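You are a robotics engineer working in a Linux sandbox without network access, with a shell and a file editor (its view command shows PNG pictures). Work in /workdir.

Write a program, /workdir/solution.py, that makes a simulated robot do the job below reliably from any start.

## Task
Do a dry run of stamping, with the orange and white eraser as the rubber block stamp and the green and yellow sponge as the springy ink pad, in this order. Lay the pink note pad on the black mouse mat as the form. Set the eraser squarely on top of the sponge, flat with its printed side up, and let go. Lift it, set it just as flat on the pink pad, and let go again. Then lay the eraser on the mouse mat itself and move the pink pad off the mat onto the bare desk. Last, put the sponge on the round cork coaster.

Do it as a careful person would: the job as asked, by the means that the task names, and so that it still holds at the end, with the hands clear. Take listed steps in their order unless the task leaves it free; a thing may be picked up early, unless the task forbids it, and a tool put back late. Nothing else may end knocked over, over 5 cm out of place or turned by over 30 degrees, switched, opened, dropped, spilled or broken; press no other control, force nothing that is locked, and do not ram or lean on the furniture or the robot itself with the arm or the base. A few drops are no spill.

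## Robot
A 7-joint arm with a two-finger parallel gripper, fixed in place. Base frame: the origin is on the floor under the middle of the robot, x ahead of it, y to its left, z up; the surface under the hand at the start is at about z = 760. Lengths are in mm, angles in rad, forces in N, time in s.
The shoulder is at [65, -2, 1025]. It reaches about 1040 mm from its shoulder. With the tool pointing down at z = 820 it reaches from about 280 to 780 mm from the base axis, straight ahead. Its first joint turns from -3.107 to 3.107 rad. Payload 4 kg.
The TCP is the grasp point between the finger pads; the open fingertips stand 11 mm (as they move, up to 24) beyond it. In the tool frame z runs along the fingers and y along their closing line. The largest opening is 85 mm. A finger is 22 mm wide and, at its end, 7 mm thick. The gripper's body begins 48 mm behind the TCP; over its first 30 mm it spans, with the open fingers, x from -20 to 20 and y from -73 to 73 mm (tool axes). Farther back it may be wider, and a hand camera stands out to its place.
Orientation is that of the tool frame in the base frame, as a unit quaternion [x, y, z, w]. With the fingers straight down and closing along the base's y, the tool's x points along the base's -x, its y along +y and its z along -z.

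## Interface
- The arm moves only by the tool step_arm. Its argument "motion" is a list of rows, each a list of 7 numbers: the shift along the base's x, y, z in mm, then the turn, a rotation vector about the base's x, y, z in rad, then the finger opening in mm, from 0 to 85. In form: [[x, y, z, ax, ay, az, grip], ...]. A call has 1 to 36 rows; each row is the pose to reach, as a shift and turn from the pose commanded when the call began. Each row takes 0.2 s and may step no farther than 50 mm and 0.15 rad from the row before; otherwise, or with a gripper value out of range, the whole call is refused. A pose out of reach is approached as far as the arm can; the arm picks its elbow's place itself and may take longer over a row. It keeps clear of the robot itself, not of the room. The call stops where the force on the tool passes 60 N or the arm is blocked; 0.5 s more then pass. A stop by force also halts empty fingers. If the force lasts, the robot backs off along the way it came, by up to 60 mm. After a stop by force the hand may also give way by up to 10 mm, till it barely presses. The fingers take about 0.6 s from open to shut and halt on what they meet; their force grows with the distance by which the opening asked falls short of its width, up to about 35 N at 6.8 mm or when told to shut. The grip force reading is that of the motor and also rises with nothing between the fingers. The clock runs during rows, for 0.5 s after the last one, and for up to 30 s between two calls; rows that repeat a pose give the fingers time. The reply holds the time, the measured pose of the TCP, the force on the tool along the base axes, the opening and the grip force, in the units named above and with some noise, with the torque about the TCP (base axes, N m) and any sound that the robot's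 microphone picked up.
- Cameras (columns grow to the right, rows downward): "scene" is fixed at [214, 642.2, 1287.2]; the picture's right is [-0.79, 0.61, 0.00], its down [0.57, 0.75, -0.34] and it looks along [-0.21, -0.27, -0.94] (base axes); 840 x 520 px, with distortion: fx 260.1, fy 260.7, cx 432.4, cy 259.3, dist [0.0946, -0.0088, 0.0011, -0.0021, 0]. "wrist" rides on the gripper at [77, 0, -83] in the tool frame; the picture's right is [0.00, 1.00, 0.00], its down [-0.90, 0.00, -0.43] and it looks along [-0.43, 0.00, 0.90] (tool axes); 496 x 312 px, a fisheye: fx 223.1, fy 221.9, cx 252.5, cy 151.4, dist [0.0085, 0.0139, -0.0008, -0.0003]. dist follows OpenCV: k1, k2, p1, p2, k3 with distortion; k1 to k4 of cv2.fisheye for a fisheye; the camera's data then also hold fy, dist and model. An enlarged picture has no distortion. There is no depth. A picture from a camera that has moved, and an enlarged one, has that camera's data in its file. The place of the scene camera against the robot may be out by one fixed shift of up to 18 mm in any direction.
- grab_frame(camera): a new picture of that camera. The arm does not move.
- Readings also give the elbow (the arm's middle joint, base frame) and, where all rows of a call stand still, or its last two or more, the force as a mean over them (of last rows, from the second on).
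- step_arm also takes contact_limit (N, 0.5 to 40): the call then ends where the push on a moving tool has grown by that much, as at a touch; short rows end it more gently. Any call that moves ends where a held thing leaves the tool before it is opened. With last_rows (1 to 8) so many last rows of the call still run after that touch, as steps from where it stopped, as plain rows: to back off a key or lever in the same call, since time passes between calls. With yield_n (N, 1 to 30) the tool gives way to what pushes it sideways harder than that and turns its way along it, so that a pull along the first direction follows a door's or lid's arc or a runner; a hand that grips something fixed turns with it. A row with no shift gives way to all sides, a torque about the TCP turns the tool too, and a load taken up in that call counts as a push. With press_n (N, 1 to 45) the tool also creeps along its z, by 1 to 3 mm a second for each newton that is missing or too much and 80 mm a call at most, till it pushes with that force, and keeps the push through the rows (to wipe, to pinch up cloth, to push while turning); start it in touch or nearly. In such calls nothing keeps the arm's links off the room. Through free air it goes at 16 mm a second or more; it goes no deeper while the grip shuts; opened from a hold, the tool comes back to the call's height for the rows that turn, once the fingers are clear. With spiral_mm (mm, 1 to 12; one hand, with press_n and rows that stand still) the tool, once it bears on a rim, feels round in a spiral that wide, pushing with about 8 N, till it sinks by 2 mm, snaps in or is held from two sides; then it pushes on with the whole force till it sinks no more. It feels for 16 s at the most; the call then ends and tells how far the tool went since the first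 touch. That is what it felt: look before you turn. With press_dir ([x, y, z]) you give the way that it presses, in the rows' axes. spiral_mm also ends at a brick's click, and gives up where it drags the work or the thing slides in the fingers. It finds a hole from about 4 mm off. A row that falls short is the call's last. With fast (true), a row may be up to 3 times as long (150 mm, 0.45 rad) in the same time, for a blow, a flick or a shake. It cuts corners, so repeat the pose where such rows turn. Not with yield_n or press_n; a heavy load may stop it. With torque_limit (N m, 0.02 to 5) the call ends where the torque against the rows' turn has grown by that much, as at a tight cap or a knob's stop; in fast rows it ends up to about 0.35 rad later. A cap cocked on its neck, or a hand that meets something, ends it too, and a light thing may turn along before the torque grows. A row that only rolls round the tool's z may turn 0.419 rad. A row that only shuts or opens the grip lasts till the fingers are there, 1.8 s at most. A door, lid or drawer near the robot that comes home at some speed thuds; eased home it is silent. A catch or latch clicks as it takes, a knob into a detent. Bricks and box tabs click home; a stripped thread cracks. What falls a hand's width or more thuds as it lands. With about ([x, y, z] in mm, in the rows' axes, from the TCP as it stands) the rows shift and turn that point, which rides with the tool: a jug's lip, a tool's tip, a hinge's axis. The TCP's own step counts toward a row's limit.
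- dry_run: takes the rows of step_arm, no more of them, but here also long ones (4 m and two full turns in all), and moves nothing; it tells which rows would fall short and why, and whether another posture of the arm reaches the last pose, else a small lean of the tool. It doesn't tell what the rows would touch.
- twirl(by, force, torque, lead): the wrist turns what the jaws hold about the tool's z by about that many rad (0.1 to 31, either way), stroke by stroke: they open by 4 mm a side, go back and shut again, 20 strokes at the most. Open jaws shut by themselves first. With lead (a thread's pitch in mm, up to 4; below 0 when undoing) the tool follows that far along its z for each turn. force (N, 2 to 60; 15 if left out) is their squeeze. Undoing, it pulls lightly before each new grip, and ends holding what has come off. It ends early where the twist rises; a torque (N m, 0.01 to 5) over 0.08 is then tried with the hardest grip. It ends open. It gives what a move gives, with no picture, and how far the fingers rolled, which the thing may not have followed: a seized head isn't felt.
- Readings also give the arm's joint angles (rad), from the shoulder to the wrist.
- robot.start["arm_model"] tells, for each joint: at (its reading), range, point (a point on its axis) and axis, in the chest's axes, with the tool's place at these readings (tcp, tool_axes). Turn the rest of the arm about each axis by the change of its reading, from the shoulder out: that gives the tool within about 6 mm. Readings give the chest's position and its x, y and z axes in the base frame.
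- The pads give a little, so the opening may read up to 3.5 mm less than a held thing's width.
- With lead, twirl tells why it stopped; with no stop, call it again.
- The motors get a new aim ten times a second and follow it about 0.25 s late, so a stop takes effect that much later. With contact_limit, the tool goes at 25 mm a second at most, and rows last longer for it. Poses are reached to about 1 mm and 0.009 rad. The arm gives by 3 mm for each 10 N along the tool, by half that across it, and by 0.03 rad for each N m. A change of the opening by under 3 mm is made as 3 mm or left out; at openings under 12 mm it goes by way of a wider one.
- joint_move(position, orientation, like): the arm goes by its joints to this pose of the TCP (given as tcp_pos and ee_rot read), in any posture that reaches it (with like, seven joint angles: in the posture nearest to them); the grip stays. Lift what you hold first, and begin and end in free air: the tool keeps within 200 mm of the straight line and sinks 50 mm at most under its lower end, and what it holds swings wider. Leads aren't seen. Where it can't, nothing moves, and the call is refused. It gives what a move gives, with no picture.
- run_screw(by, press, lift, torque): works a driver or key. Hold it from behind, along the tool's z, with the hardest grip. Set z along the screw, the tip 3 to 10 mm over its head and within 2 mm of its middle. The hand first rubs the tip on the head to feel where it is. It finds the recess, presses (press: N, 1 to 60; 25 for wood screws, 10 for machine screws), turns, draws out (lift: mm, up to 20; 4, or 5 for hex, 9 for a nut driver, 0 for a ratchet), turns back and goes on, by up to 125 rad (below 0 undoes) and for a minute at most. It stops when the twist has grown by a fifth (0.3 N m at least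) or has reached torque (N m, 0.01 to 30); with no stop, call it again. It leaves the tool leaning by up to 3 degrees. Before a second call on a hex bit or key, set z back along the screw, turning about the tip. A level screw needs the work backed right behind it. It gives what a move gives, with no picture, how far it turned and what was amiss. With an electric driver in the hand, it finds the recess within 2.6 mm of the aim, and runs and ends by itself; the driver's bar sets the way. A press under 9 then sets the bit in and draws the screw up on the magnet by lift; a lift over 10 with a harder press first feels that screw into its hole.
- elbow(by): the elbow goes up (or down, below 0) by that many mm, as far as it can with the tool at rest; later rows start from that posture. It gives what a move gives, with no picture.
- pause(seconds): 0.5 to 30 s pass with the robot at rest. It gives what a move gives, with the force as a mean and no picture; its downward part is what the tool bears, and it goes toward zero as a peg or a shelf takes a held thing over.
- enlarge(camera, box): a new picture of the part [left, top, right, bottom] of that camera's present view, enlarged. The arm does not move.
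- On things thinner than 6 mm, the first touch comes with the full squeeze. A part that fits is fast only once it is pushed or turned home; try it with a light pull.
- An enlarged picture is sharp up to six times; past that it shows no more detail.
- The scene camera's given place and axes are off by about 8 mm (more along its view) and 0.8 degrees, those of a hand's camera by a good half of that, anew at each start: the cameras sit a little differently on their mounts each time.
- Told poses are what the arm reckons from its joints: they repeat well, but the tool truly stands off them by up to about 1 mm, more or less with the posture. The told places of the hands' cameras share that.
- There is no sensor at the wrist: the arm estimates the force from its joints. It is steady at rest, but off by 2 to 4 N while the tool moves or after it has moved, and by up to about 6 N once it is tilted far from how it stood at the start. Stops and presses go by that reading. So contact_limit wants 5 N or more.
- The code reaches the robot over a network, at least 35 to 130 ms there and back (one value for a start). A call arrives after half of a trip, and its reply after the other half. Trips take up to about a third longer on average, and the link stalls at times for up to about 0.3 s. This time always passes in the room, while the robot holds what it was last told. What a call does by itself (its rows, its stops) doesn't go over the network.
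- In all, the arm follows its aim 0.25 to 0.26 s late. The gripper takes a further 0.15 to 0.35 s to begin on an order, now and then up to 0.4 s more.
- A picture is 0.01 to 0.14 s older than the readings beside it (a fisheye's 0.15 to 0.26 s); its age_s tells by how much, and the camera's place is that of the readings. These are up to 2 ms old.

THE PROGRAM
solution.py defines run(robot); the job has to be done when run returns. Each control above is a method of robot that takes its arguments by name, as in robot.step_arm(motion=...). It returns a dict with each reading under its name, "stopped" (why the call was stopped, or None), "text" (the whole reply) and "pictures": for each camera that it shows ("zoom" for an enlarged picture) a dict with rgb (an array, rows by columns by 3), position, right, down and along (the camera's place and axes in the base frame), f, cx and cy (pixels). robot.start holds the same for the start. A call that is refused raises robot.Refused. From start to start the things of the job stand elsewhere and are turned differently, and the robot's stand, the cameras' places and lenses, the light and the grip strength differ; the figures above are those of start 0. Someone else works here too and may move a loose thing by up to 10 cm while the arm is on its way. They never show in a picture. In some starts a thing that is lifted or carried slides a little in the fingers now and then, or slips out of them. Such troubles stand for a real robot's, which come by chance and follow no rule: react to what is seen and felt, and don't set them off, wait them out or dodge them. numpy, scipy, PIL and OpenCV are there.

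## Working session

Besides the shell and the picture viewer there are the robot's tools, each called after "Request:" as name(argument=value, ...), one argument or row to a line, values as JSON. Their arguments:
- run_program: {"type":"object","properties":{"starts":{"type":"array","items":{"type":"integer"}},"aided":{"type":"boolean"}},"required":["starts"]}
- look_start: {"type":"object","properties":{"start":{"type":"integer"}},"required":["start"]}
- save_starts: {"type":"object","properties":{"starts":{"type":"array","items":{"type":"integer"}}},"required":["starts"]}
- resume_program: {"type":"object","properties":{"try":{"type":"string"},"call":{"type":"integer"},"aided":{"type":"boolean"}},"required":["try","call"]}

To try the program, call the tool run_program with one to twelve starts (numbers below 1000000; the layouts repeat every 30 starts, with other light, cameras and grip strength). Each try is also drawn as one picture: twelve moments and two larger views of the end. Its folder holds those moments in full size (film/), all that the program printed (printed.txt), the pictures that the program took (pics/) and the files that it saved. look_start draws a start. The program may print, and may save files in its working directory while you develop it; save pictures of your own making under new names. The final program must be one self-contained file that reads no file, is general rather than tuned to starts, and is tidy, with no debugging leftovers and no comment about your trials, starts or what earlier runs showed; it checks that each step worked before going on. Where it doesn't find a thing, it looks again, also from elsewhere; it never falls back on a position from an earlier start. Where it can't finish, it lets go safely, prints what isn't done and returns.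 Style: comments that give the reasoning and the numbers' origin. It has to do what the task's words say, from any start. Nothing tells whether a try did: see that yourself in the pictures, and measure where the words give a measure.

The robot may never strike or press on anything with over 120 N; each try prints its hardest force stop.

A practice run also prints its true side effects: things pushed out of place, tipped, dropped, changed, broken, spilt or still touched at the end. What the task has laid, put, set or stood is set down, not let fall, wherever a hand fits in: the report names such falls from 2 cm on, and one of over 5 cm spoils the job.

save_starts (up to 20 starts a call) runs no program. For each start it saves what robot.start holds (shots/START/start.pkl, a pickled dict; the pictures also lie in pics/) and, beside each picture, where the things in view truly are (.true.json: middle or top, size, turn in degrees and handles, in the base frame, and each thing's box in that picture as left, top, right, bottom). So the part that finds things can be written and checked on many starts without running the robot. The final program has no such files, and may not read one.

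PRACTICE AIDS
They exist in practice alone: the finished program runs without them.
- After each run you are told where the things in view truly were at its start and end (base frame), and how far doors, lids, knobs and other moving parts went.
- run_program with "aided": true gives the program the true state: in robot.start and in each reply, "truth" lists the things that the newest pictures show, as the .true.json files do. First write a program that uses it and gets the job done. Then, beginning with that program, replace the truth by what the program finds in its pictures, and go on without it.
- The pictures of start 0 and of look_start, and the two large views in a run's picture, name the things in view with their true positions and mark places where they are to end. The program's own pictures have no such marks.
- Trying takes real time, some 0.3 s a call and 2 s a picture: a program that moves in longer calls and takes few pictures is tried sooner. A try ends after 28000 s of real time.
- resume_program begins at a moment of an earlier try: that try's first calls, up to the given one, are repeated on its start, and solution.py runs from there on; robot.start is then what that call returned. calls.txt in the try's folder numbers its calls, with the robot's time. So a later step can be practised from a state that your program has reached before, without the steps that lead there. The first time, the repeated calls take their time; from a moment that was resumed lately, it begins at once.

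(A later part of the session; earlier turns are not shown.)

View /workdir/runs/016_start57/film.png

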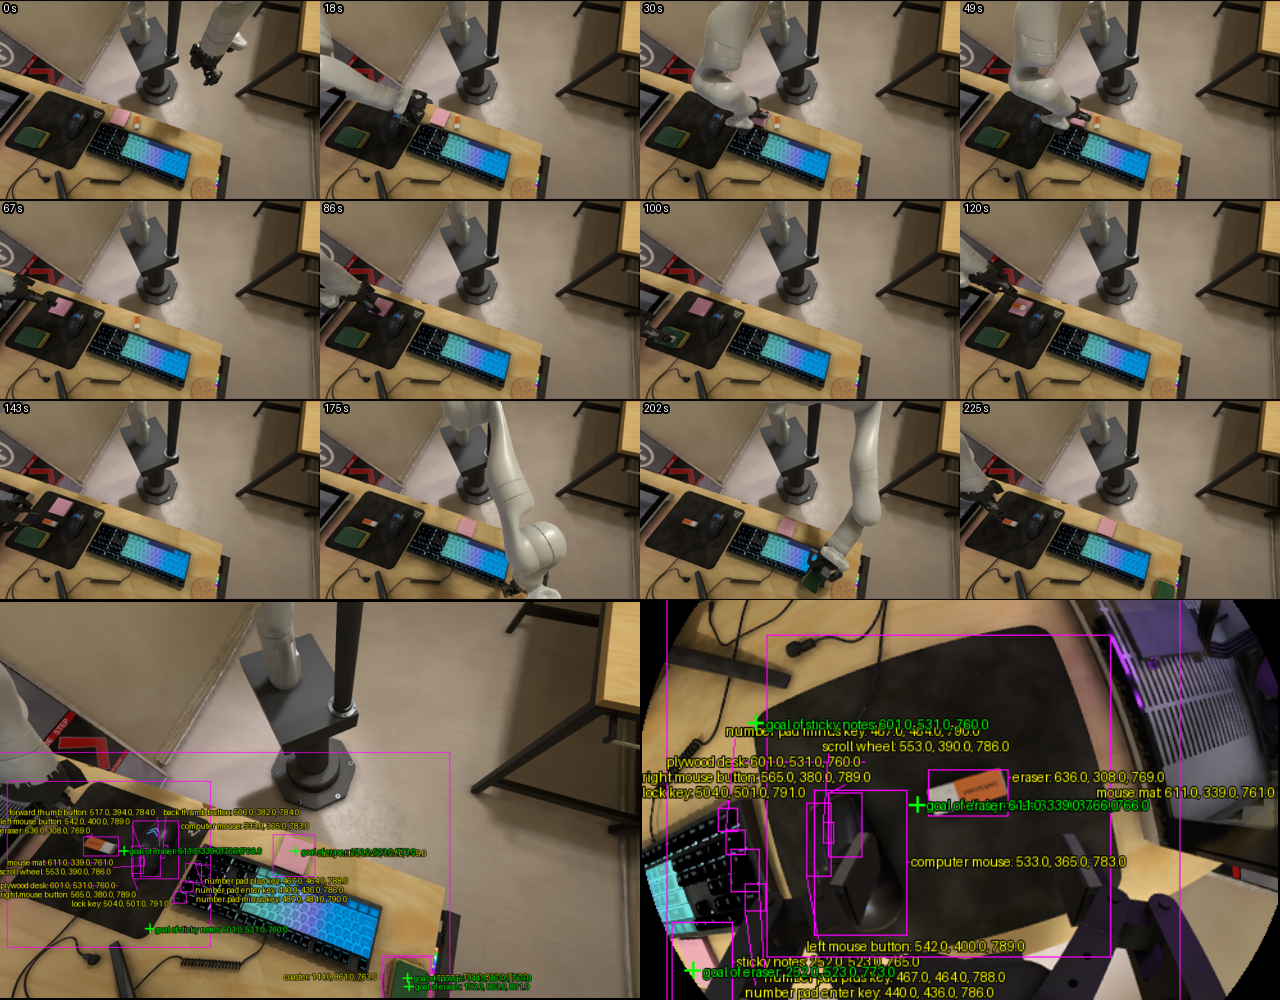

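```bash
cd /workdir; ls; ls dev; wc -l dev/main.py; sed -n 1,330p dev/main.py
```

```text
dev
pics
runs
shots
solution.py
start0
aided1.py
armlib.py
audit.py
build.py
cast.pkl
col.py
ed.py
er.pkl
lg.sh
m0.png
m1.png
m2.png
m3.png
m4.png
main.py
main_016.py
maps.py
mont.py
mounts.pkl
off.py
shim.py
sm.py
summ.py
summ2.py
t1.py
t10.py
t11.py
t12.py
t13.py
t14.py
t15.py
t16.py
t17.py
t18.py
t19.py
t2.py
t3.py
t4.py
t5.py
t6.py
t7.py
t8.py
t9.py
v.png
v2.png
vis.py
1123 dev/main.py
"""A dry run of stamping: pad to mat, eraser to sponge, pad and mat, pad to desk, sponge to coaster.

Everything is found through the hand camera, which is first calibrated on the note pad. The pictures
are gathered in a height map of the desk, and grips, places and routes are chosen on that map. Each
step is looked at afterwards and done again if it did not come off.

Lengths are in mm and angles in rad, in the robot's base frame unless a comment says otherwise.
"""
from collections import namedtuple
from contextlib import suppress

import cv2
import numpy as np
from scipy import ndimage, sparse
from scipy.optimize import least_squares
from scipy.spatial.transform import Rotation


class Mishap(Exception):
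    """Something went wrong that another attempt may put right."""


# ------------------------------------------------------------------------------------- geometry

UP = np.array([0.0, 0.0, 1.0])
QUARTER = np.pi / 2


def wrap(angle, period=2 * np.pi):
    return (angle + period / 2) % period - period / 2


def spin(yaw):
    return Rotation.from_rotvec(yaw * UP).as_matrix()


def grid(*axes):
    return np.stack(np.meshgrid(*axes, indexing="ij"), -1).astype(float)


def disc(diameter):
    return cv2.getStructuringElement(cv2.MORPH_ELLIPSE, (int(diameter) | 1,) * 2)


def morph(mask, operation, diameter):
    return cv2.morphologyEx(mask.astype(np.uint8), operation, disc(diameter)) > 0


class Pose(namedtuple("Pose", "pos axes")):
    """A place, and axes as the columns of a matrix."""

    def apply(self, points):
        return self.pos + points @ self.axes.T

    def local(self, points):
        return (points - self.pos) @ self.axes

    def then(self, other):
        return Pose(self.apply(other.pos), self.axes @ other.axes)

    def inverse(self):
        return Pose(self.local(np.zeros(3)), self.axes.T)

    def shifted(self, by):
        return Pose(self.pos + by, self.axes)

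    def distance(self, other):
        return np.linalg.norm((self.pos - other.pos)[:2])

    @property
    def yaw(self):
        return np.arctan2(self.axes[1, 0], self.axes[0, 0])


# --------------------------------------------------------------------------------------- seeing

# Parts of the hand camera's 496 x 312 picture to enlarge: all of it, what lies ahead of the fingers,
# what lies about them, and the very middle.
WIDE, AHEAD, CLOSE, NARROW = [0, 0, 496, 312], [70, 0, 435, 190], [115, 15, 390, 290], [160, 60, 345, 245]


def white_balance(rgb):
    """Gains that give the desk top its usual colour. It is the brightest and yellowest of the yellowish things."""
    r, g, b = cv2.split(cv2.GaussianBlur(rgb.astype(np.float32), (0, 0), 1.0) + 2)
    red, blue = np.log(r / g), np.log(b / g)
    wood = (red > -0.15) & (red < 0.5) & (blue < -0.25) & (blue > -0.8) & (r < 250)
    if not wood.any():
        return np.ones(3)
    wood &= g >= 0.95 * np.percentile(g[wood], 95)
    wood &= blue <= np.percentile(blue[wood], 40)
    return np.exp([0.2 - np.median(red[wood]), 0, -0.48 - np.median(blue[wood])])


class View:
    """An enlarged, hence undistorted, picture of the hand camera."""

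    def __init__(self, picture, mount, gains):
        self.rgb = picture["rgb"].astype(np.float32)
        self.f, self.centre = picture["f"], np.array([picture["cx"], picture["cy"]])
        self.told = Pose(np.array(picture["position"]),
                         np.column_stack([picture[axis] for axis in ("right", "down", "along")]))
        self.correct(mount)
        smooth = cv2.GaussianBlur(self.rgb, (0, 0), 1.0) + 2
        self.clipped = smooth[..., 0] > 252     # overexposed, so that gains would mean nothing
        self.r, self.g, self.b = cv2.split(np.where(self.clipped[..., None], smooth, smooth * np.float32(gains)))
        # Log ratios of the colours change little with shadow and exposure.
        self.red, self.blue = np.log(self.r / self.g), np.log(self.b / self.g)
        # The desk top is the brightest yellowish thing about, so it gives the scale of brightness.
        self.yellowish = (((self.red > 0.05) | self.clipped) & (self.red < 0.45)
                          & (self.blue < -0.3) & (self.blue > -0.75))
        self.light = self.g / np.percentile(self.g[self.yellowish] if self.yellowish.any() else self.g, 95)

    def correct(self, mount):
        """Allow for how the camera truly sits: a shift and a rotation vector in its own axes."""
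        self.camera = self.told.then(Pose(mount[:3], Rotation.from_rotvec(mount[3:]).as_matrix()))

    def project(self, points):
        ahead = self.camera.local(points)
        return ahead[..., :2] / np.maximum(ahead[..., 2:], 1.0) * self.f + self.centre

    def rays(self, pixels):
        return np.column_stack([(pixels - self.centre) / self.f, np.ones(len(pixels))]) @ self.camera.axes.T

    def onto(self, pixels, z):
        """The points at height z that these pixels show."""
        rays = self.rays(pixels)
        return self.camera.pos + rays * (z - self.camera.pos[2]) / np.minimum(rays[:, 2:], -1e-3)

    def sample(self, image, points):
        """The image's values at a 2-d array of points; 0 outside the picture."""
        at = self.project(points).astype(np.float32)
        return cv2.remap(image.astype(np.float32), at[..., 0], at[..., 1], cv2.INTER_LINEAR)

    def grain(self, point):
        """The size of a pixel at that point."""
        return np.linalg.norm(point - self.camera.pos) / self.f


# Colours as (red, blue) log ratios: desk and cork (0.2, -0.48), floor (0.1, -0.1), pad (0.3, 0.05),
# sleeve (0.6, -1), sponge (-0.35, -0.3). The mat has a fifth of the desk's brightness.
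def wooden(view):
    return view.yellowish & (view.light > 0.35)


def black(view):
    return view.light < 0.35


def orange(view):
    # The glossy sleeve mirrors white and purple light, but stays redder than wood or pad.
    return (((view.red > 0.39) & (view.red < 1.1) & (view.blue < np.minimum(2 * view.red - 1, 0.15)) & (view.g > 14))
            | (view.clipped & (view.red > 0.28) & (view.blue < -0.5)))


def green(view):
    return (view.red < -0.13) & (view.red > -0.9) & (view.blue < -0.13)


def pink(view):
    # Glare washes the paper out; differences of the colours survive that better than their ratios.
    # Among dark things it is overexposed, and is then told from desk and floor by its blue alone.
    red, blue = view.r - view.g, view.b - view.g
    return (((red + blue > np.minimum(26, 0.28 * view.g)) & (blue > -0.25 * red) & (blue < 0.9 * red)
             & (view.red < 0.65) & (view.g > 35)) | (view.clipped & (blue > -1)))


class Thing:
    """A flat thing. Its pose is the middle of its underside, with x along its length.

    It is known by the coloured part of its top: `face` is the size of that, `shift` its place along
    x and `corner` the radius of its corners. `squeeze` is how far below its width the fingers are
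    asked to shut, and `lean` the lean of the tool that suits it best.
    """

    def __init__(self, name, size, colour, face=None, shift=0.0, corner=0.0, squeeze=7.0, lean=0.0):
        self.name, self.size, self.colour = name, np.array(size, float), colour
        self.squeeze, self.lean, self.height = squeeze, lean, size[2]
        self.face = np.array(face or size[:2], float)
        self.middle = np.array([shift, 0, self.height])
        self.sole = grid(*(np.linspace(-side / 2, side / 2, 7) for side in size[:2]), [0]).reshape(-1, 3)
        # Sixteen points on the straight part of each edge of the face, and their outward normals.
        self.normals = np.repeat([[1.0, 0, 0], [-1, 0, 0], [0, 1, 0], [0, -1, 0]], 16, axis=0)
        half = np.r_[self.face / 2, 0]
        along = np.cross(UP, self.normals) * np.tile(np.linspace(-1, 1, 16), 4)[:, None]
        self.rim = self.middle + self.normals * half + along * (half - corner - 2)


# The sizes are those measured on the things. The fingers reach their full force 7 mm under a rigid
# thing's width; the sponge holds with about 7 N when squashed by a third. Upright fingers hold a thin
# thing with the whole width of their tips; the coaster is so far off that the sponge's have to lean.
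PAD = Thing("note pad", (76, 76, 10), pink)
ERASER = Thing("eraser", (62, 22, 12), orange, face=(38, 22.4), shift=-11)
SPONGE = Thing("sponge", (96, 66, 32), green, face=(94.6, 65), corner=7, squeeze=22, lean=0.61)
MAT = Thing("mouse mat", (320, 274, 3), black, corner=20)
COASTER = Thing("coaster", (100, 100, 6), wooden)
DESK = Thing("bare desk", (0, 0, 0), wooden)

# `fit` is the share of the rim at which an edge was seen; `edges` are those pixels, for all the rim.
Sighting = namedtuple("Sighting", "pose fit edges seen")


def find_edges(view, thing, pose, colour, reach):
    """Across each rim point, the innermost strong edge within `reach` that has the colour inside.

    An edge farther out would be the foot of a side or a shadow.
    """
    pixel = view.grain(pose.pos)
    steps = np.arange(-reach - 4 * pixel, reach + 4 * pixel, pixel / 3)
    lines = pose.apply(thing.rim[:, None] + steps[:, None] * thing.normals[:, None])
    slope = ndimage.gaussian_filter1d(view.sample(view.rgb, lines), 2.5, axis=1, order=1, mode="nearest")
    slope = np.linalg.norm(slope, axis=2)
    inside = np.roll(view.sample(colour, lines), 9, axis=1) > 0.5       # three pixels farther in
    peaks = (inside & (slope >= np.roll(slope, 1, 1)) & (slope > np.roll(slope, -1, 1))
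             & (np.abs(steps) < reach + pixel) & (slope > 0.6))
    strength = np.where(peaks, slope, 0)
    first = (strength > 0.5 * strength.max(1, keepdims=True)).argmax(1)
    return view.project(lines[np.arange(len(first)), first]), peaks.any(1)


def misfit(view, thing, pose, edges):
    """How far outside the rim each edge pixel lies, in the plane of the face."""
    eye, rays = pose.local(view.camera.pos), view.rays(edges) @ pose.axes
    hits = eye + rays * (thing.height - eye[2]) / rays[:, 2:]
    return ((hits - thing.rim) * thing.normals).sum(1)


def track(view, thing, guess, height_doubt=2.0):
    """Fit the level face to the picture's edges, from a guess that is a few mm off at most."""
    doubt, colour = np.array([20, 20, height_doubt, 0.3]), thing.colour(view)

    def posed(x):
        return Pose(guess.pos + x[:3] * doubt[:3], spin(guess.yaw + x[3] * doubt[3]))

    def residuals(x):
        off = misfit(view, thing, posed(x), edges)[seen]
        return np.r_[off / np.sqrt(1 + 4 * np.abs(off) / reach), 0.4 * x]      # stray edges count less

    x = np.zeros(4)
    for reach in (1.5 + 0.06 * thing.face[1], 0.8 + 0.03 * thing.face[1], 1.2):
        edges, seen = find_edges(view, thing, posed(x), colour, reach)
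        x = least_squares(residuals, x, method="lm").x
    pose = posed(x)
    seen &= np.abs(misfit(view, thing, pose, edges)) < 0.4 + view.grain(pose.pos)
    # The colour has to fill the face and to end at its rim; a patch of lit keys does neither.
    inner, outer = view.sample(colour, pose.apply(np.array([
        thing.middle + 0.6 * (thing.rim - thing.middle), thing.rim + (4 + thing.height / 2) * thing.normals])))
    return Sighting(pose, seen.mean() * (inner.mean() > 0.5 > outer.mean()), edges, seen)


def guesses(view, thing, level):
    """Poses to fit from, for each patch of the thing's colour, if it lay at height `level`."""
    patches = morph(thing.colour(view), cv2.MORPH_OPEN, 3).astype(np.uint8)
    for outline in cv2.findContours(patches, cv2.RETR_EXTERNAL, cv2.CHAIN_APPROX_SIMPLE)[0]:
        if cv2.contourArea(outline) < 25:
            continue
        points = view.onto(outline[:, 0].astype(float), level + thing.height)
        middle, sides, degrees = cv2.minAreaRect(points[:, :2].astype(np.float32))
        yaw = np.radians(degrees) + QUARTER * (sides[1] > sides[0])
        missing = thing.face - sorted(sides, reverse=True)
        if (np.abs(missing) > 0.55 * thing.face).any():
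            continue
        patch = Pose(np.r_[middle, level + thing.height], spin(yaw))
        if thing is ERASER:
            # Its x points to the white end, which is much bluer than anything that it may lie on.
            ends = np.outer([1, -1], np.linspace(23, 36, 9))[..., None] * [1, 0, 0]
            white = view.sample(view.b * (view.red < 0.22) * (view.blue > -0.3), patch.apply(ends)).mean(1)
            patch = Pose(patch.pos, spin(yaw + np.pi * white.argmax()))
        # A patch of the wrong size is partly hidden or takes in a side: one of its corners is true.
        for shift in grid(*([-m / 2, m / 2] if abs(m) > 5 else [0] for m in missing), [0]).reshape(-1, 3):
            yield Pose(patch.apply(shift - thing.middle), patch.axes)


def has_white_end(view, pose):
    """Whether bare rubber shows beside the sleeve: in any light it is less red by 0.4, and bluer."""
    patch = grid(np.linspace(-7, 7, 8), np.linspace(-8, 8, 5), [0]).reshape(-1, 3) + ERASER.middle
    both = pose.apply(np.array([patch, patch + [ERASER.size[0] / 2, 0, 0]]))
    red, blue = (np.diff(np.median(view.sample(ratio, both), axis=1))[0] for ratio in (view.red, view.blue))
    return red < -0.35 and blue > 0.1


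def best_sighting(view, thing, poses, height_doubt=2.0):
    """The best fit from these poses, or None if not even two sides' worth of edge is there."""
    sightings = [track(view, thing, pose, height_doubt) for pose in poses]
    good = [s for s in sightings if s.fit > 0.45 and (thing is not ERASER or has_white_end(view, s.pose))]
    return max(good, key=lambda s: s.fit, default=None)


def confirms(view, thing, pose):
    """Whether a partly hidden thing is where it should be: a piece of an edge each way will do."""
    sighting = track(view, thing, pose, height_doubt=4)
    return sighting.pose.distance(pose) < 6 and sighting.seen.reshape(2, -1).sum(1).min() >= 4


def shows_print(view, pose):
    """Whether the top of the sleeve bears letters: strokes under 6 mm wide, a quarter darker than it."""
    top = grid(np.arange(-16, 16, 0.3), np.arange(-8, 8, 0.3), [0])[:, :, 0] + ERASER.middle
    red = np.log(view.sample(cv2.GaussianBlur(view.rgb[..., 0], (0, 0), 0.7), pose.apply(top)) + 5)
    return np.percentile(cv2.morphologyEx(red, cv2.MORPH_BLACKHAT, disc(6 / 0.3)), 92) > 0.08


def solve_mount(views, sightings, level=None):
    """Find how the camera sits on the hand from views of the note pad, and the desk's height with it.

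    Returns the mount, the pad's pose and the rms misfit. The mount is off by some 5 mm and 0.01 rad.
    """
    doubt = np.array([5, 5, 5, 0.01, 0.01, 0.01])
    first = sightings[0].pose

    def residuals(x):
        parts = [x[:6], [0 if level is None else 10 * (x[8] - level)]]
        for view, sighting in zip(views, sightings):
            view.correct(x[:6] * doubt)
            alike = wrap(x[9] - sighting.pose.yaw, QUARTER)         # the pad is square
            pose = Pose(x[6:9], spin(sighting.pose.yaw + alike))
            parts.append(misfit(view, PAD, pose, sighting.edges)[sighting.seen] / 2)
        return np.concatenate(parts)

    fit = least_squares(residuals, np.r_[np.zeros(6), first.pos, first.yaw], x_scale="jac")
    return fit.x[:6] * doubt, Pose(fit.x[6:9], spin(fit.x[9])), 2 * np.sqrt(np.mean(fit.fun[7:] ** 2))


def front_edge(view, pad):
    """A frame on the desk's front edge, with y inward: the longest border of wood this side of the pad."""
    wood = morph(wooden(view), cv2.MORPH_OPEN, 3)
    border = np.argwhere(wood & ~morph(wood, cv2.MORPH_ERODE, 3))[:, ::-1].astype(float)
    points = view.onto(border, pad.pos[2]) - pad.pos
    points = points[np.linalg.norm(points, axis=1) < 500]
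    inward = [spin(azimuth(pad.pos) + turn)[:, 0] for turn in np.arange(-1.1, 1.1, 0.008)]
    depths = np.arange(-300, 0, 3.0)
    votes = np.array([np.histogram(points @ normal, depths)[0] for normal in inward])
```

```bash
cd /workdir; sed -n 330,720p dev/main.py
```

```text
    votes = np.array([np.histogram(points @ normal, depths)[0] for normal in inward])
    which, row = np.unravel_index(votes.argmax(), votes.shape)
    line = points[np.abs(points @ inward[which] - depths[row] - 1.5) < 4]
    if len(line) < 100:
        raise Mishap("the desk's front edge is not to be seen")
    along = np.linalg.svd(line - line.mean(0), full_matrices=False)[2][0]
    along *= np.sign(np.cross(UP, along) @ inward[which])
    foot = line.mean(0) - along * (line.mean(0) @ along)
    return Pose(pad.pos + foot, spin(np.arctan2(along[1], along[0])))


# ------------------------------------------------------------------------------------- the desk

class Desk:
    """A map of the desk top, and where the things of the job were last seen."""

    CELL = 2.0
    CORNER = np.array([-800.0, -100.0])     # of the map, in the frame of the front edge
    # What is not seen to be bare is taken to be as high as what stands there: the keyboard (32) on
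    # the desk, the mouse (44) on the mat, the computer beyond the mat. Narrow marks are cables.
    ON_DESK, ON_MAT, BEYOND_MAT, CABLE = 33.0, 45.0, 450.0, 7.0
    # The monitor's screen hangs over the desk from this depth and height on; from BACK on lie its
    # foot, cables and other clutter, where the hand has no business.
    SCREEN_DEPTH, SCREEN_HEIGHT, BACK = 345.0, 165.0, 420.0

    def __init__(self, frame):
        self.frame, self.level = frame, frame.pos[2]
        self.local = grid(np.arange(self.CORNER[0], 800, self.CELL),
                          np.arange(self.CORNER[1], 500, self.CELL), [0])[:, :, 0]
        self.points, self.depth = frame.apply(self.local), self.local[..., 1]
        self.bare_wood, self.bare_mat = np.zeros(self.depth.shape, bool), np.ones(self.depth.shape, bool)
        self.mouse, self.poses = self.ON_MAT, {}

    def cells(self, points):
        index = np.rint((self.frame.local(points)[..., :2] - self.CORNER) / self.CELL).astype(int)
        return tuple(np.moveaxis(np.clip(index, 0, np.array(self.depth.shape) - 1), -1, 0))

    def cover(self, thing, margin=0.0, pose=None):
        """The cells under a thing."""
        offset = np.abs((pose or self.poses[thing]).local(self.points)[..., :2])
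        if thing is COASTER:
            return np.linalg.norm(offset, axis=-1) <= thing.size[0] / 2 + margin
        return (offset <= thing.size[:2] / 2 + margin).all(-1)

    def hidden(self, view, things):
        """The cells that these things keep the camera from seeing."""
        mask = np.zeros(self.depth.shape, np.uint8)
        for thing, pose in things.items():
            corners = pose.apply(np.vstack([thing.sole, thing.sole + thing.height * UP]))
            shade = self.cells(view.onto(view.project(corners), self.level + MAT.height))
            cv2.fillConvexPoly(mask, cv2.convexHull(np.column_stack(shade[::-1]).astype(np.int32)), 1)
        return morph(mask, cv2.MORPH_DILATE, 10 / self.CELL)

    def beyond_mat(self):
        """How far each cell lies past the end of the mat that is away from the keyboard's side."""
        middle = self.frame.local(self.poses[MAT].pos)[0]
        return np.sign(middle) * (self.local[..., 0] - middle) - MAT.size[0] / 2

    def heights(self, without=()):
        """The height of each cell over the desk top; 0 also in front of the desk."""
        mat = self.cover(MAT)
        unknown = ~np.where(mat, self.bare_mat, self.bare_wood) & (self.depth > 0)
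        heights = self.CABLE * morph(unknown, cv2.MORPH_OPEN, 5 / self.CELL)
        solid = np.select([mat, self.beyond_mat() > 0], [self.mouse, self.BEYOND_MAT], self.ON_DESK)
        heights = np.where(morph(unknown, cv2.MORPH_OPEN, 22 / self.CELL), solid, heights)
        return np.maximum(heights, self.known_heights(without)).astype(np.float32)

    def known_heights(self, without):
        """Those of the mat and the things of the job alone."""
        return np.max([self.cover(thing) * (pose.pos[2] + thing.height - self.level)
                       for thing, pose in self.poses.items() if thing not in without], axis=0)

    def note(self, thing, pose):
        """A thing that lies low has nothing else under it."""
        self.poses[thing] = pose
        if pose.pos[2] < self.level + MAT.height + 1:
            under = self.cover(thing, 3)
            self.bare_wood |= under
            self.bare_mat |= under

    def see_wood(self, view):
        """A cell is bare once any picture has shown wood there; others may have had it hidden."""
        near = np.linalg.norm(self.points - view.camera.pos, axis=-1) < 2.2 * view.f     # pixels under 2.2 mm
        self.bare_wood |= near & (view.sample(wooden(view), self.points) > 0.5)

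    def see_things(self, view, held=None):
        """Note which of the three loose things the picture shows, and return them."""
        seen = []
        for thing in (SPONGE, PAD, ERASER):     # the eraser last: it may lie on the others
            if thing is held:
                continue
            others = (thing, held, ERASER)
            heights, ground = self.heights(without=others), self.known_heights(without=others)
            poses = []
            # A guess holds good if it lies at the height of what the map has under it. Where the map
            # is not sure that it is bare, the thing may as well lie on what is known to be there.
            for level in (0, MAT.height + PAD.height, self.ON_DESK):
                for pose in guesses(view, thing, self.level + level):
                    under = self.cells(pose.apply(thing.sole * 0.6))
                    floors = [np.median(heights[under]), np.median(ground[under])]
                    poses += [pose.shifted((floor - level) * UP) for floor in set(floors) if abs(floor - level) < 5]
            poses = [pose for pose in poses if -30 < self.frame.local(pose.pos)[1] < self.BACK]
            sighting, old = best_sighting(view, thing, poses, height_doubt=0), self.poses.get(thing)
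            # A partial view is less exact, so it only confirms the old pose where it can. Farther from
            # that than anybody would move the thing, it is taken for a chance likeness.
            whole = sighting and sighting.fit > 0.7
            if old and not whole and confirms(view, thing, old):
                seen.append(thing)
            elif whole or (sighting and old and sighting.pose.distance(old) < 150):
                self.note(thing, sighting.pose)
                seen.append(thing)
        return seen

    def find_mat(self, view):
        """Roughly, as the black rectangle of its size that is best framed by wood."""
        dark, wood = (view.sample(colour(view), self.points)[::2, ::2] for colour in (black, wooden))
        offsets = grid(*[np.arange(-220, 221, 2 * self.CELL)] * 2, [0])[:, :, 0]
        best = (0.6, None)      # a mat in full view scores about 1.7
        for turn in np.arange(-0.4, 0.41, 0.05):
            outside = (np.abs(offsets @ spin(turn))[..., :2] - MAT.size[:2] / 2).max(-1)
            inside, border = (mask / mask.sum() for mask in (outside < 0, np.abs(outside - 7) < 7))
            score = (cv2.filter2D(dark - 2 * wood, -1, inside, borderType=cv2.BORDER_CONSTANT)
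                     + cv2.filter2D(wood, -1, border, borderType=cv2.BORDER_CONSTANT))
            if score.max() > best[0]:
                middle = self.points[::2, ::2][np.unravel_index(score.argmax(), score.shape)]
                best = (score.max(), Pose(middle, spin(self.frame.yaw + turn)))
        return best[1]

    def see_mat(self, view):
        """Map what stands on the mat, besides the things of the job.

        The mouse is as black as the cloth, but bluer, and it has an outline where the cloth is even.
        """
        points, grain = self.points + MAT.height * UP, view.grain(self.poses[MAT].pos)
        smooth = cv2.GaussianBlur(view.rgb, (0, 0), 2 / grain) + 2
        blue = view.sample(np.log(smooth[..., 2] / smooth[..., 1]), points)
        slope = view.sample(np.hypot(*np.gradient(np.log(view.g + 6))), points)
        things = {thing: pose for thing, pose in self.poses.items() if thing is not MAT}
        cloth = self.cover(MAT, -8) & ~self.hidden(view, things)
        bluish = cloth & (blue > np.median(blue[cloth]) + 0.1)
        # White is the maker's print on the cloth, unless it is a glint beside a wide bluish patch.
        white = view.sample((view.light > 0.4) & (np.abs(view.red) < 0.25) & (view.blue < 0), points) > 0.1
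        glints = morph(morph(bluish & ~white, cv2.MORPH_OPEN, 20 / self.CELL), cv2.MORPH_DILATE, 36 / self.CELL)
        cloth &= ~morph(white & ~glints, cv2.MORPH_DILATE, 10 / self.CELL)
        edges = cloth & (slope > 4 * np.median(slope[cloth]))
        # Coloured light makes the cloth bluer too, but without edges.
        odd = edges | (cloth & bluish & morph(edges, cv2.MORPH_DILATE, 16 / self.CELL))
        odd = ndimage.binary_fill_holes(morph(odd, cv2.MORPH_CLOSE, 14 / self.CELL))
        # The outline has gaps; the hull of a thick patch and the edges round it closes them.
        cores, count = ndimage.label(morph(odd, cv2.MORPH_OPEN, 28 / self.CELL))
        hulls = np.zeros(odd.shape, np.uint8)
        for core in range(1, count + 1):
            body = np.argwhere(odd & morph(cores == core, cv2.MORPH_DILATE, 30 / self.CELL))
            # What is seen of it may be its top, which stands a tenth nearer to the camera than it seems.
            body = np.vstack([body, 0.9 * body + 0.1 * np.array(self.cells(view.camera.pos))])
            cv2.fillConvexPoly(hulls, cv2.convexHull(np.rint(body[:, ::-1]).astype(np.int32)), 1)
        # The last 6 mm of a rounded black thing fade into the cloth.
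        self.bare_mat = ~odd & ~morph(hulls, cv2.MORPH_DILATE, 12 / self.CELL)
        # Being rounded, it has its full height only some 14 mm inside that rim.
        self.mouse = np.minimum(10 + 2.5 * self.CELL * ndimage.distance_transform_edt(~self.bare_mat), self.ON_MAT)

    def see_coaster(self, view):
        """Whether the picture shows the coaster, or a strip of it where it was seen last; notes its place.

        Cork has the desk's colour, but is several times as speckled.
        """
        brightness = np.log(view.rgb[..., 1] + 8)
        speckle = np.abs(cv2.GaussianBlur(brightness, (0, 0), 0.8) - cv2.GaussianBlur(brightness, (0, 0), 2.5))
        speckle = cv2.medianBlur(np.clip(4000 * speckle, 0, 255).astype(np.uint8), 11)
        # Small dark spots belong to the cork. Cables and the edges of things would look speckled too.
        spots = ndimage.label(~wooden(view), np.ones((3, 3)))[0]
        wood = morph((spots == 0) | (np.bincount(spots.ravel()) < 60)[spots], cv2.MORPH_ERODE, 9)
        if not wood.any():
            return False
        cork = speckle > 2.2 * np.percentile(speckle[wood], 30) + 8
        evidence = view.sample(wood * np.where(cork, 1, -1), self.points + COASTER.height * UP)
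        kernel = disc(COASTER.size[0] / self.CELL).astype(np.float32)
        # The score is the share of the disc that shows cork, less the share that shows plain wood.
        score = np.where(self.depth < self.BACK, cv2.filter2D(evidence, -1, kernel / kernel.sum()), -1)
        best = Pose(self.points[np.unravel_index(score.argmax(), score.shape)], self.frame.axes)
        old = self.poses.get(COASTER)
        before = score[self.cells(old.pos)] if old else 0
        # A partial view fits many places, so it only counts against the old one where it is far better.
        if score.max() > 0.9 or score.max() > max(before, 0) + (0.35 if old else 0.5):
            self.note(COASTER, best)
            return True
        return before > 0.01

    def places(self, thing, support):
        """The poses in which a thing may be set on a support."""
        base = self.free_spot(thing, support) if support in (MAT, DESK) else self.poses[support]
        # Any turn suits the round coaster; elsewhere the sides are set parallel, on the sponge lengthwise.
        step = np.pi / 12 if support is COASTER else QUARTER if PAD in (thing, support) else np.pi
        return [base.then(Pose(support.height * UP, spin(turn))) for turn in np.arange(0, 6.2, step)]

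    def free_spot(self, thing, support):
        """The nearest spot on the mat or the bare desk with room for a thing and the fingers."""
        free = (np.abs(self.heights(without=(thing,)) - support.height) < 1) & (self.depth > -3)
        # The hand needs more room than the fingers beside the computer and under the monitor.
        free &= (self.beyond_mat() < -30) & (self.depth < 300)
        if support is DESK:
            free &= ~self.cover(MAT, 15)
        room = ndimage.distance_transform_edt(free) * self.CELL
        footprint = (100, 76) if thing is PAD else (62, 50)     # with the open fingers
        room = ndimage.minimum_filter(room, (np.array(footprint) // self.CELL).astype(int) | 1)
        if room.max() == 0:
            raise Mishap(f"there is no room on the {support.name}")
        score = np.minimum(room, 15) - 0.01 * np.linalg.norm(self.points - self.poses[thing].pos, axis=-1)
        score[room == 0] = -np.inf
        return Pose(self.points[np.unravel_index(score.argmax(), score.shape)], self.frame.axes)

    def rests_on(self, thing, support):
        """Whether a thing was last seen where the task wants it."""
        pose = self.poses[thing]
        if support is DESK:
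            return pose.pos[2] < self.level + 1 and not (self.cover(thing, 3) & self.cover(MAT)).any()
        base = self.poses[support]
        if abs(pose.pos[2] - base.pos[2] - support.height) > 4:
            return False
        if support is MAT:
            return not (self.cover(thing) & ~self.cover(MAT)).any()
        # "Squarely": in the middle, and lengthwise along the sponge.
        askew = support is SPONGE and abs(wrap(pose.yaw - base.yaw, np.pi)) > 0.15
        return pose.distance(base) < (20 if support is COASTER else 10) and not askew

    def route(self, thing, outline, start, goal, turn):
        """Points 10 mm apart along the way on which a thing would come to least harm if it slipped out.

        That way keeps over level, low ground, off the front edge and away from the monitor at the back.
        """
        cell, depth, points = 2 * self.CELL, self.depth[::2, ::2], self.points[::2, ::2]
        heights = np.minimum(self.heights(without=(thing,)), 60)[::2, ::2]
        swept = np.vstack([outline @ spin(start.yaw - self.frame.yaw + t).T for t in np.linspace(0, turn, 9)])
        kernel = np.zeros((41, 41), np.uint8)
        cv2.fillConvexPoly(kernel, cv2.convexHull(np.rint(swept[:, 1::-1] / cell + 20).astype(np.int32)), 1)
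        top = cv2.dilate(heights, cv2.dilate(kernel, disc(16 / cell)))
        bottom = cv2.erode(heights, disc(thing.size[0] / 2 / cell))
        # It would tumble off a step, and worst off the mouse; a fall off the desk could not be put right at all.
        ground = (top - bottom) / 3 + top / 20 + 15 * (top > 40)
        cost = (1 + ground + np.maximum(depth - 180, 0) / 10 + np.exp(np.minimum(45 - depth, 60) / 10)).ravel()
        index = np.arange(cost.size).reshape(heights.shape)
        pairs = [(index[1:], index[:-1], 1), (index[:, 1:], index[:, :-1], 1),
                 (index[1:, 1:], index[:-1, :-1], 2 ** 0.5), (index[1:, :-1], index[:-1, 1:], 2 ** 0.5)]
        graph = sum(sparse.csr_matrix((length * (cost[a] + cost[b]).ravel(), (a.ravel(), b.ravel())), (cost.size,) * 2)
                    for a, b, length in pairs)
        first, last = (index[tuple(i // 2 for i in self.cells(pose.pos))] for pose in (start, goal))
        toward_goal = sparse.csgraph.dijkstra(graph, directed=False, indices=last, return_predecessors=True)[1]
        nodes = [first]
        while nodes[-1] != last:
            nodes.append(toward_goal[nodes[-1]])
        path = ndimage.gaussian_filter1d(points.reshape(-1, 3)[nodes], 2, axis=0, mode="nearest")
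        path = np.vstack([start.pos, path[2:-2], goal.pos])[:, :2]
        run = np.r_[0, np.cumsum(np.linalg.norm(np.diff(path, axis=0), axis=1))]
        marks = np.linspace(0, run[-1], int(run[-1] / 10) + 2)
        return np.column_stack([np.interp(marks, run, axis) for axis in path.T] + [np.full(len(marks), self.level)])


# -------------------------------------------------------------------------------------- the arm

# From the robot's description.
SHOULDER = np.array([60.0, 0.0, 1025.0])
UPPER_ARM, FOREARM = 421.0, 314.0
WRIST = 309.0                               # from the wrist's middle to the TCP
REACH = 720.0                               # from the shoulder to the wrist; 735 with a straight elbow
CAMERA = np.array([77.0, 0.0, -83.0])       # in the tool frame
LOOK_DOWN = 0.445                           # the lean at which the camera looks straight down
WIDEST = 85.0
DESK_LEVEL = 760.0                          # roughly; it is measured before anything is picked up


def azimuth(point):
    return np.arctan2(point[1] - SHOULDER[1], point[0] - SHOULDER[0])


def tool_axes(yaw, lean):
    """The fingers close level; the camera's side faces `yaw`, and the fingers lean toward it."""
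    c, s = np.cos(lean), np.sin(lean)
    return spin(yaw) @ np.array([[c, 0, s], [0, -1, 0], [s, 0, -c]])


def lean_of(tool):
    return np.arctan2(tool.axes[2, 0], -tool.axes[2, 2])


def facing(tool):
    """How far the camera's side is turned from straight outward: about the last joint's angle."""
    return wrap(tool.yaw - azimuth(tool.pos))


def stretch(tool):
    return np.linalg.norm(tool.apply(-WRIST * UP) - SHOULDER)


def bend(tool):
    """How far the wrist is bent down from the forearm's line, and how far aside, with the elbow up.

    It must not be straightened and bent back up: the last joints would wind themselves to their limits.
    """
    wrist, length = tool.apply(-WRIST * UP), stretch(tool)
    cosine = (length ** 2 + FOREARM ** 2 - UPPER_ARM ** 2) / (2 * length * FOREARM)
    forearm = np.arccos((SHOULDER - wrist)[2] / length) - np.arccos(min(cosine, 1))     # from straight down
    out, aside, up = tool.axes[:, 2] @ spin(azimuth(wrist))
    return forearm - np.arctan2(out, -up), np.arcsin(aside)


def eased(tool, least=0.3):
    """The pose with as much less lean as it takes to keep the wrist bent down."""
    while bend(tool)[0] < least and lean_of(tool) > 0.02:
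        tool = Pose(tool.pos, tool_axes(tool.yaw, lean_of(tool) - 0.02))
    return tool


def fingertip(opening):
    """How far the fingertips stand beyond the TCP: they swing on links of 57 mm, 24 beyond at most."""
    return 24 - 57.15 + np.sqrt(57.15 ** 2 - (opening / 2 - 5.5) ** 2)


def hand_outline(opening):
    """Points on the hand, in the tool frame."""
    tip, y = fingertip(opening), opening / 2
    parts = [grid([-11, 0, 11], [y, y + 7], [tip, tip - 18]),           # finger
             grid([-14, 0, 14], [y, y + 14, y + 27], [tip - 37]),       # knuckle
             grid([-20, 20], [0, 35, 73], [-48]),                       # body
             grid([-45, 95], [0, 45], [-83]),                           # camera
             grid([-45, 45], [0, 45], [-200, -WRIST])]                  # wrist
    half = np.vstack([part.reshape(-1, 3) for part in parts])
    return np.vstack([half, half * [1, -1, 1]])


class Grip:
    """A way to hold a thing; `tool` is the tool's pose in the thing's frame."""

    def __init__(self, thing, quarters, lean):
        self.thing, self.width = thing, thing.size[1 - quarters % 2]
        self.opening, self.shut = min(self.width + 16, WIDEST), self.width - thing.squeeze
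        # The fingers reach as far down the sides as they can without touching what lies under them.
        # The sponge is high enough to leave more, since it gives and its fingers shut farther.
        tip, spare = fingertip(self.width if thing is not SPONGE else self.shut), 5 if thing is SPONGE else 1.3
        axes = tool_axes(quarters * QUARTER, lean)
        pos = -axes[:, 2] * (tip - thing.height / 2)
        pos[2] = spare + tip * np.cos(lean) + 11 * np.sin(lean)
        self.tool = Pose(pos, axes)
        self.cost = 10 * abs(lean - thing.lean) + (self.width - thing.size[1]) / 8

    def outline(self, opening):
        """Points on the hand and the thing, in the thing's frame."""
        return np.vstack([self.tool.apply(hand_outline(opening)), self.thing.sole])


def swing(grip, start, goal):
    """The turn that takes a held thing from one pose to another within the last joint's range."""
    first, last = start.then(grip.tool), goal.then(grip.tool)
    return facing(last) - facing(first) + wrap(azimuth(last.pos) - azimuth(first.pos))


def turning(path, start, turn):
    """Level poses along a path, turning evenly."""
    return [Pose(pos, spin(start.yaw + part)) for pos, part in zip(path, np.linspace(0, turn, len(path)))]


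class Arm:
    """Moves of the tool, given as poses whose closing line is level."""

    def __init__(self, robot):
        self.robot, self.opening = robot, WIDEST
        self.gains = white_balance(robot.start["pictures"]["wrist"]["rgb"])
        self.read(robot.start)

    def read(self, reply):
        self.tool = Pose(np.array(reply["tcp_pos"]), Rotation.from_quat(reply["ee_rot"]).as_matrix())
        self.width, self.force = reply["grip_width"], reply["grip_force"]
        joints = reply["joint angles"]
        self.swivel, self.roll = joints[2], joints[4] + joints[6]       # of the elbow, and of the hand

    def rows(self, poses, speed):
        """Tool poses 0.2 s apart. The yaw goes the way round that keeps the last joint in its range."""
        keys = np.array([[*p.pos, facing(p), lean_of(p)] for p in [self.tool, *poses]])
        keys[0, 3] = self.roll + wrap(keys[0, 3] - self.roll)
        keys[:, 3] += np.unwrap([azimuth(key) for key in keys])
        steps = np.diff(keys, axis=0)
        time = np.r_[0, np.cumsum(np.maximum(np.linalg.norm(steps[:, :3], axis=1) / (0.2 * speed),
                                             np.linalg.norm(steps[:, 3:], axis=1) / 0.13) + 1e-6)]
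        ticks = np.linspace(0, time[-1], int(time[-1]) + 2)[1:]
        rows = np.column_stack([np.interp(ticks, time, column) for column in keys.T])
        return [Pose(row[:3], tool_axes(*row[3:])) for row in rows]

    def move(self, *poses, speed=200.0, feel=False):
        """Go through these poses. With `feel`, stop at a touch, and return whether there was one."""
        rows = self.rows(poses, speed)
        rows.append(rows[-1])       # lets the arm settle before a picture
        for first in range(0, len(rows), 36):
```

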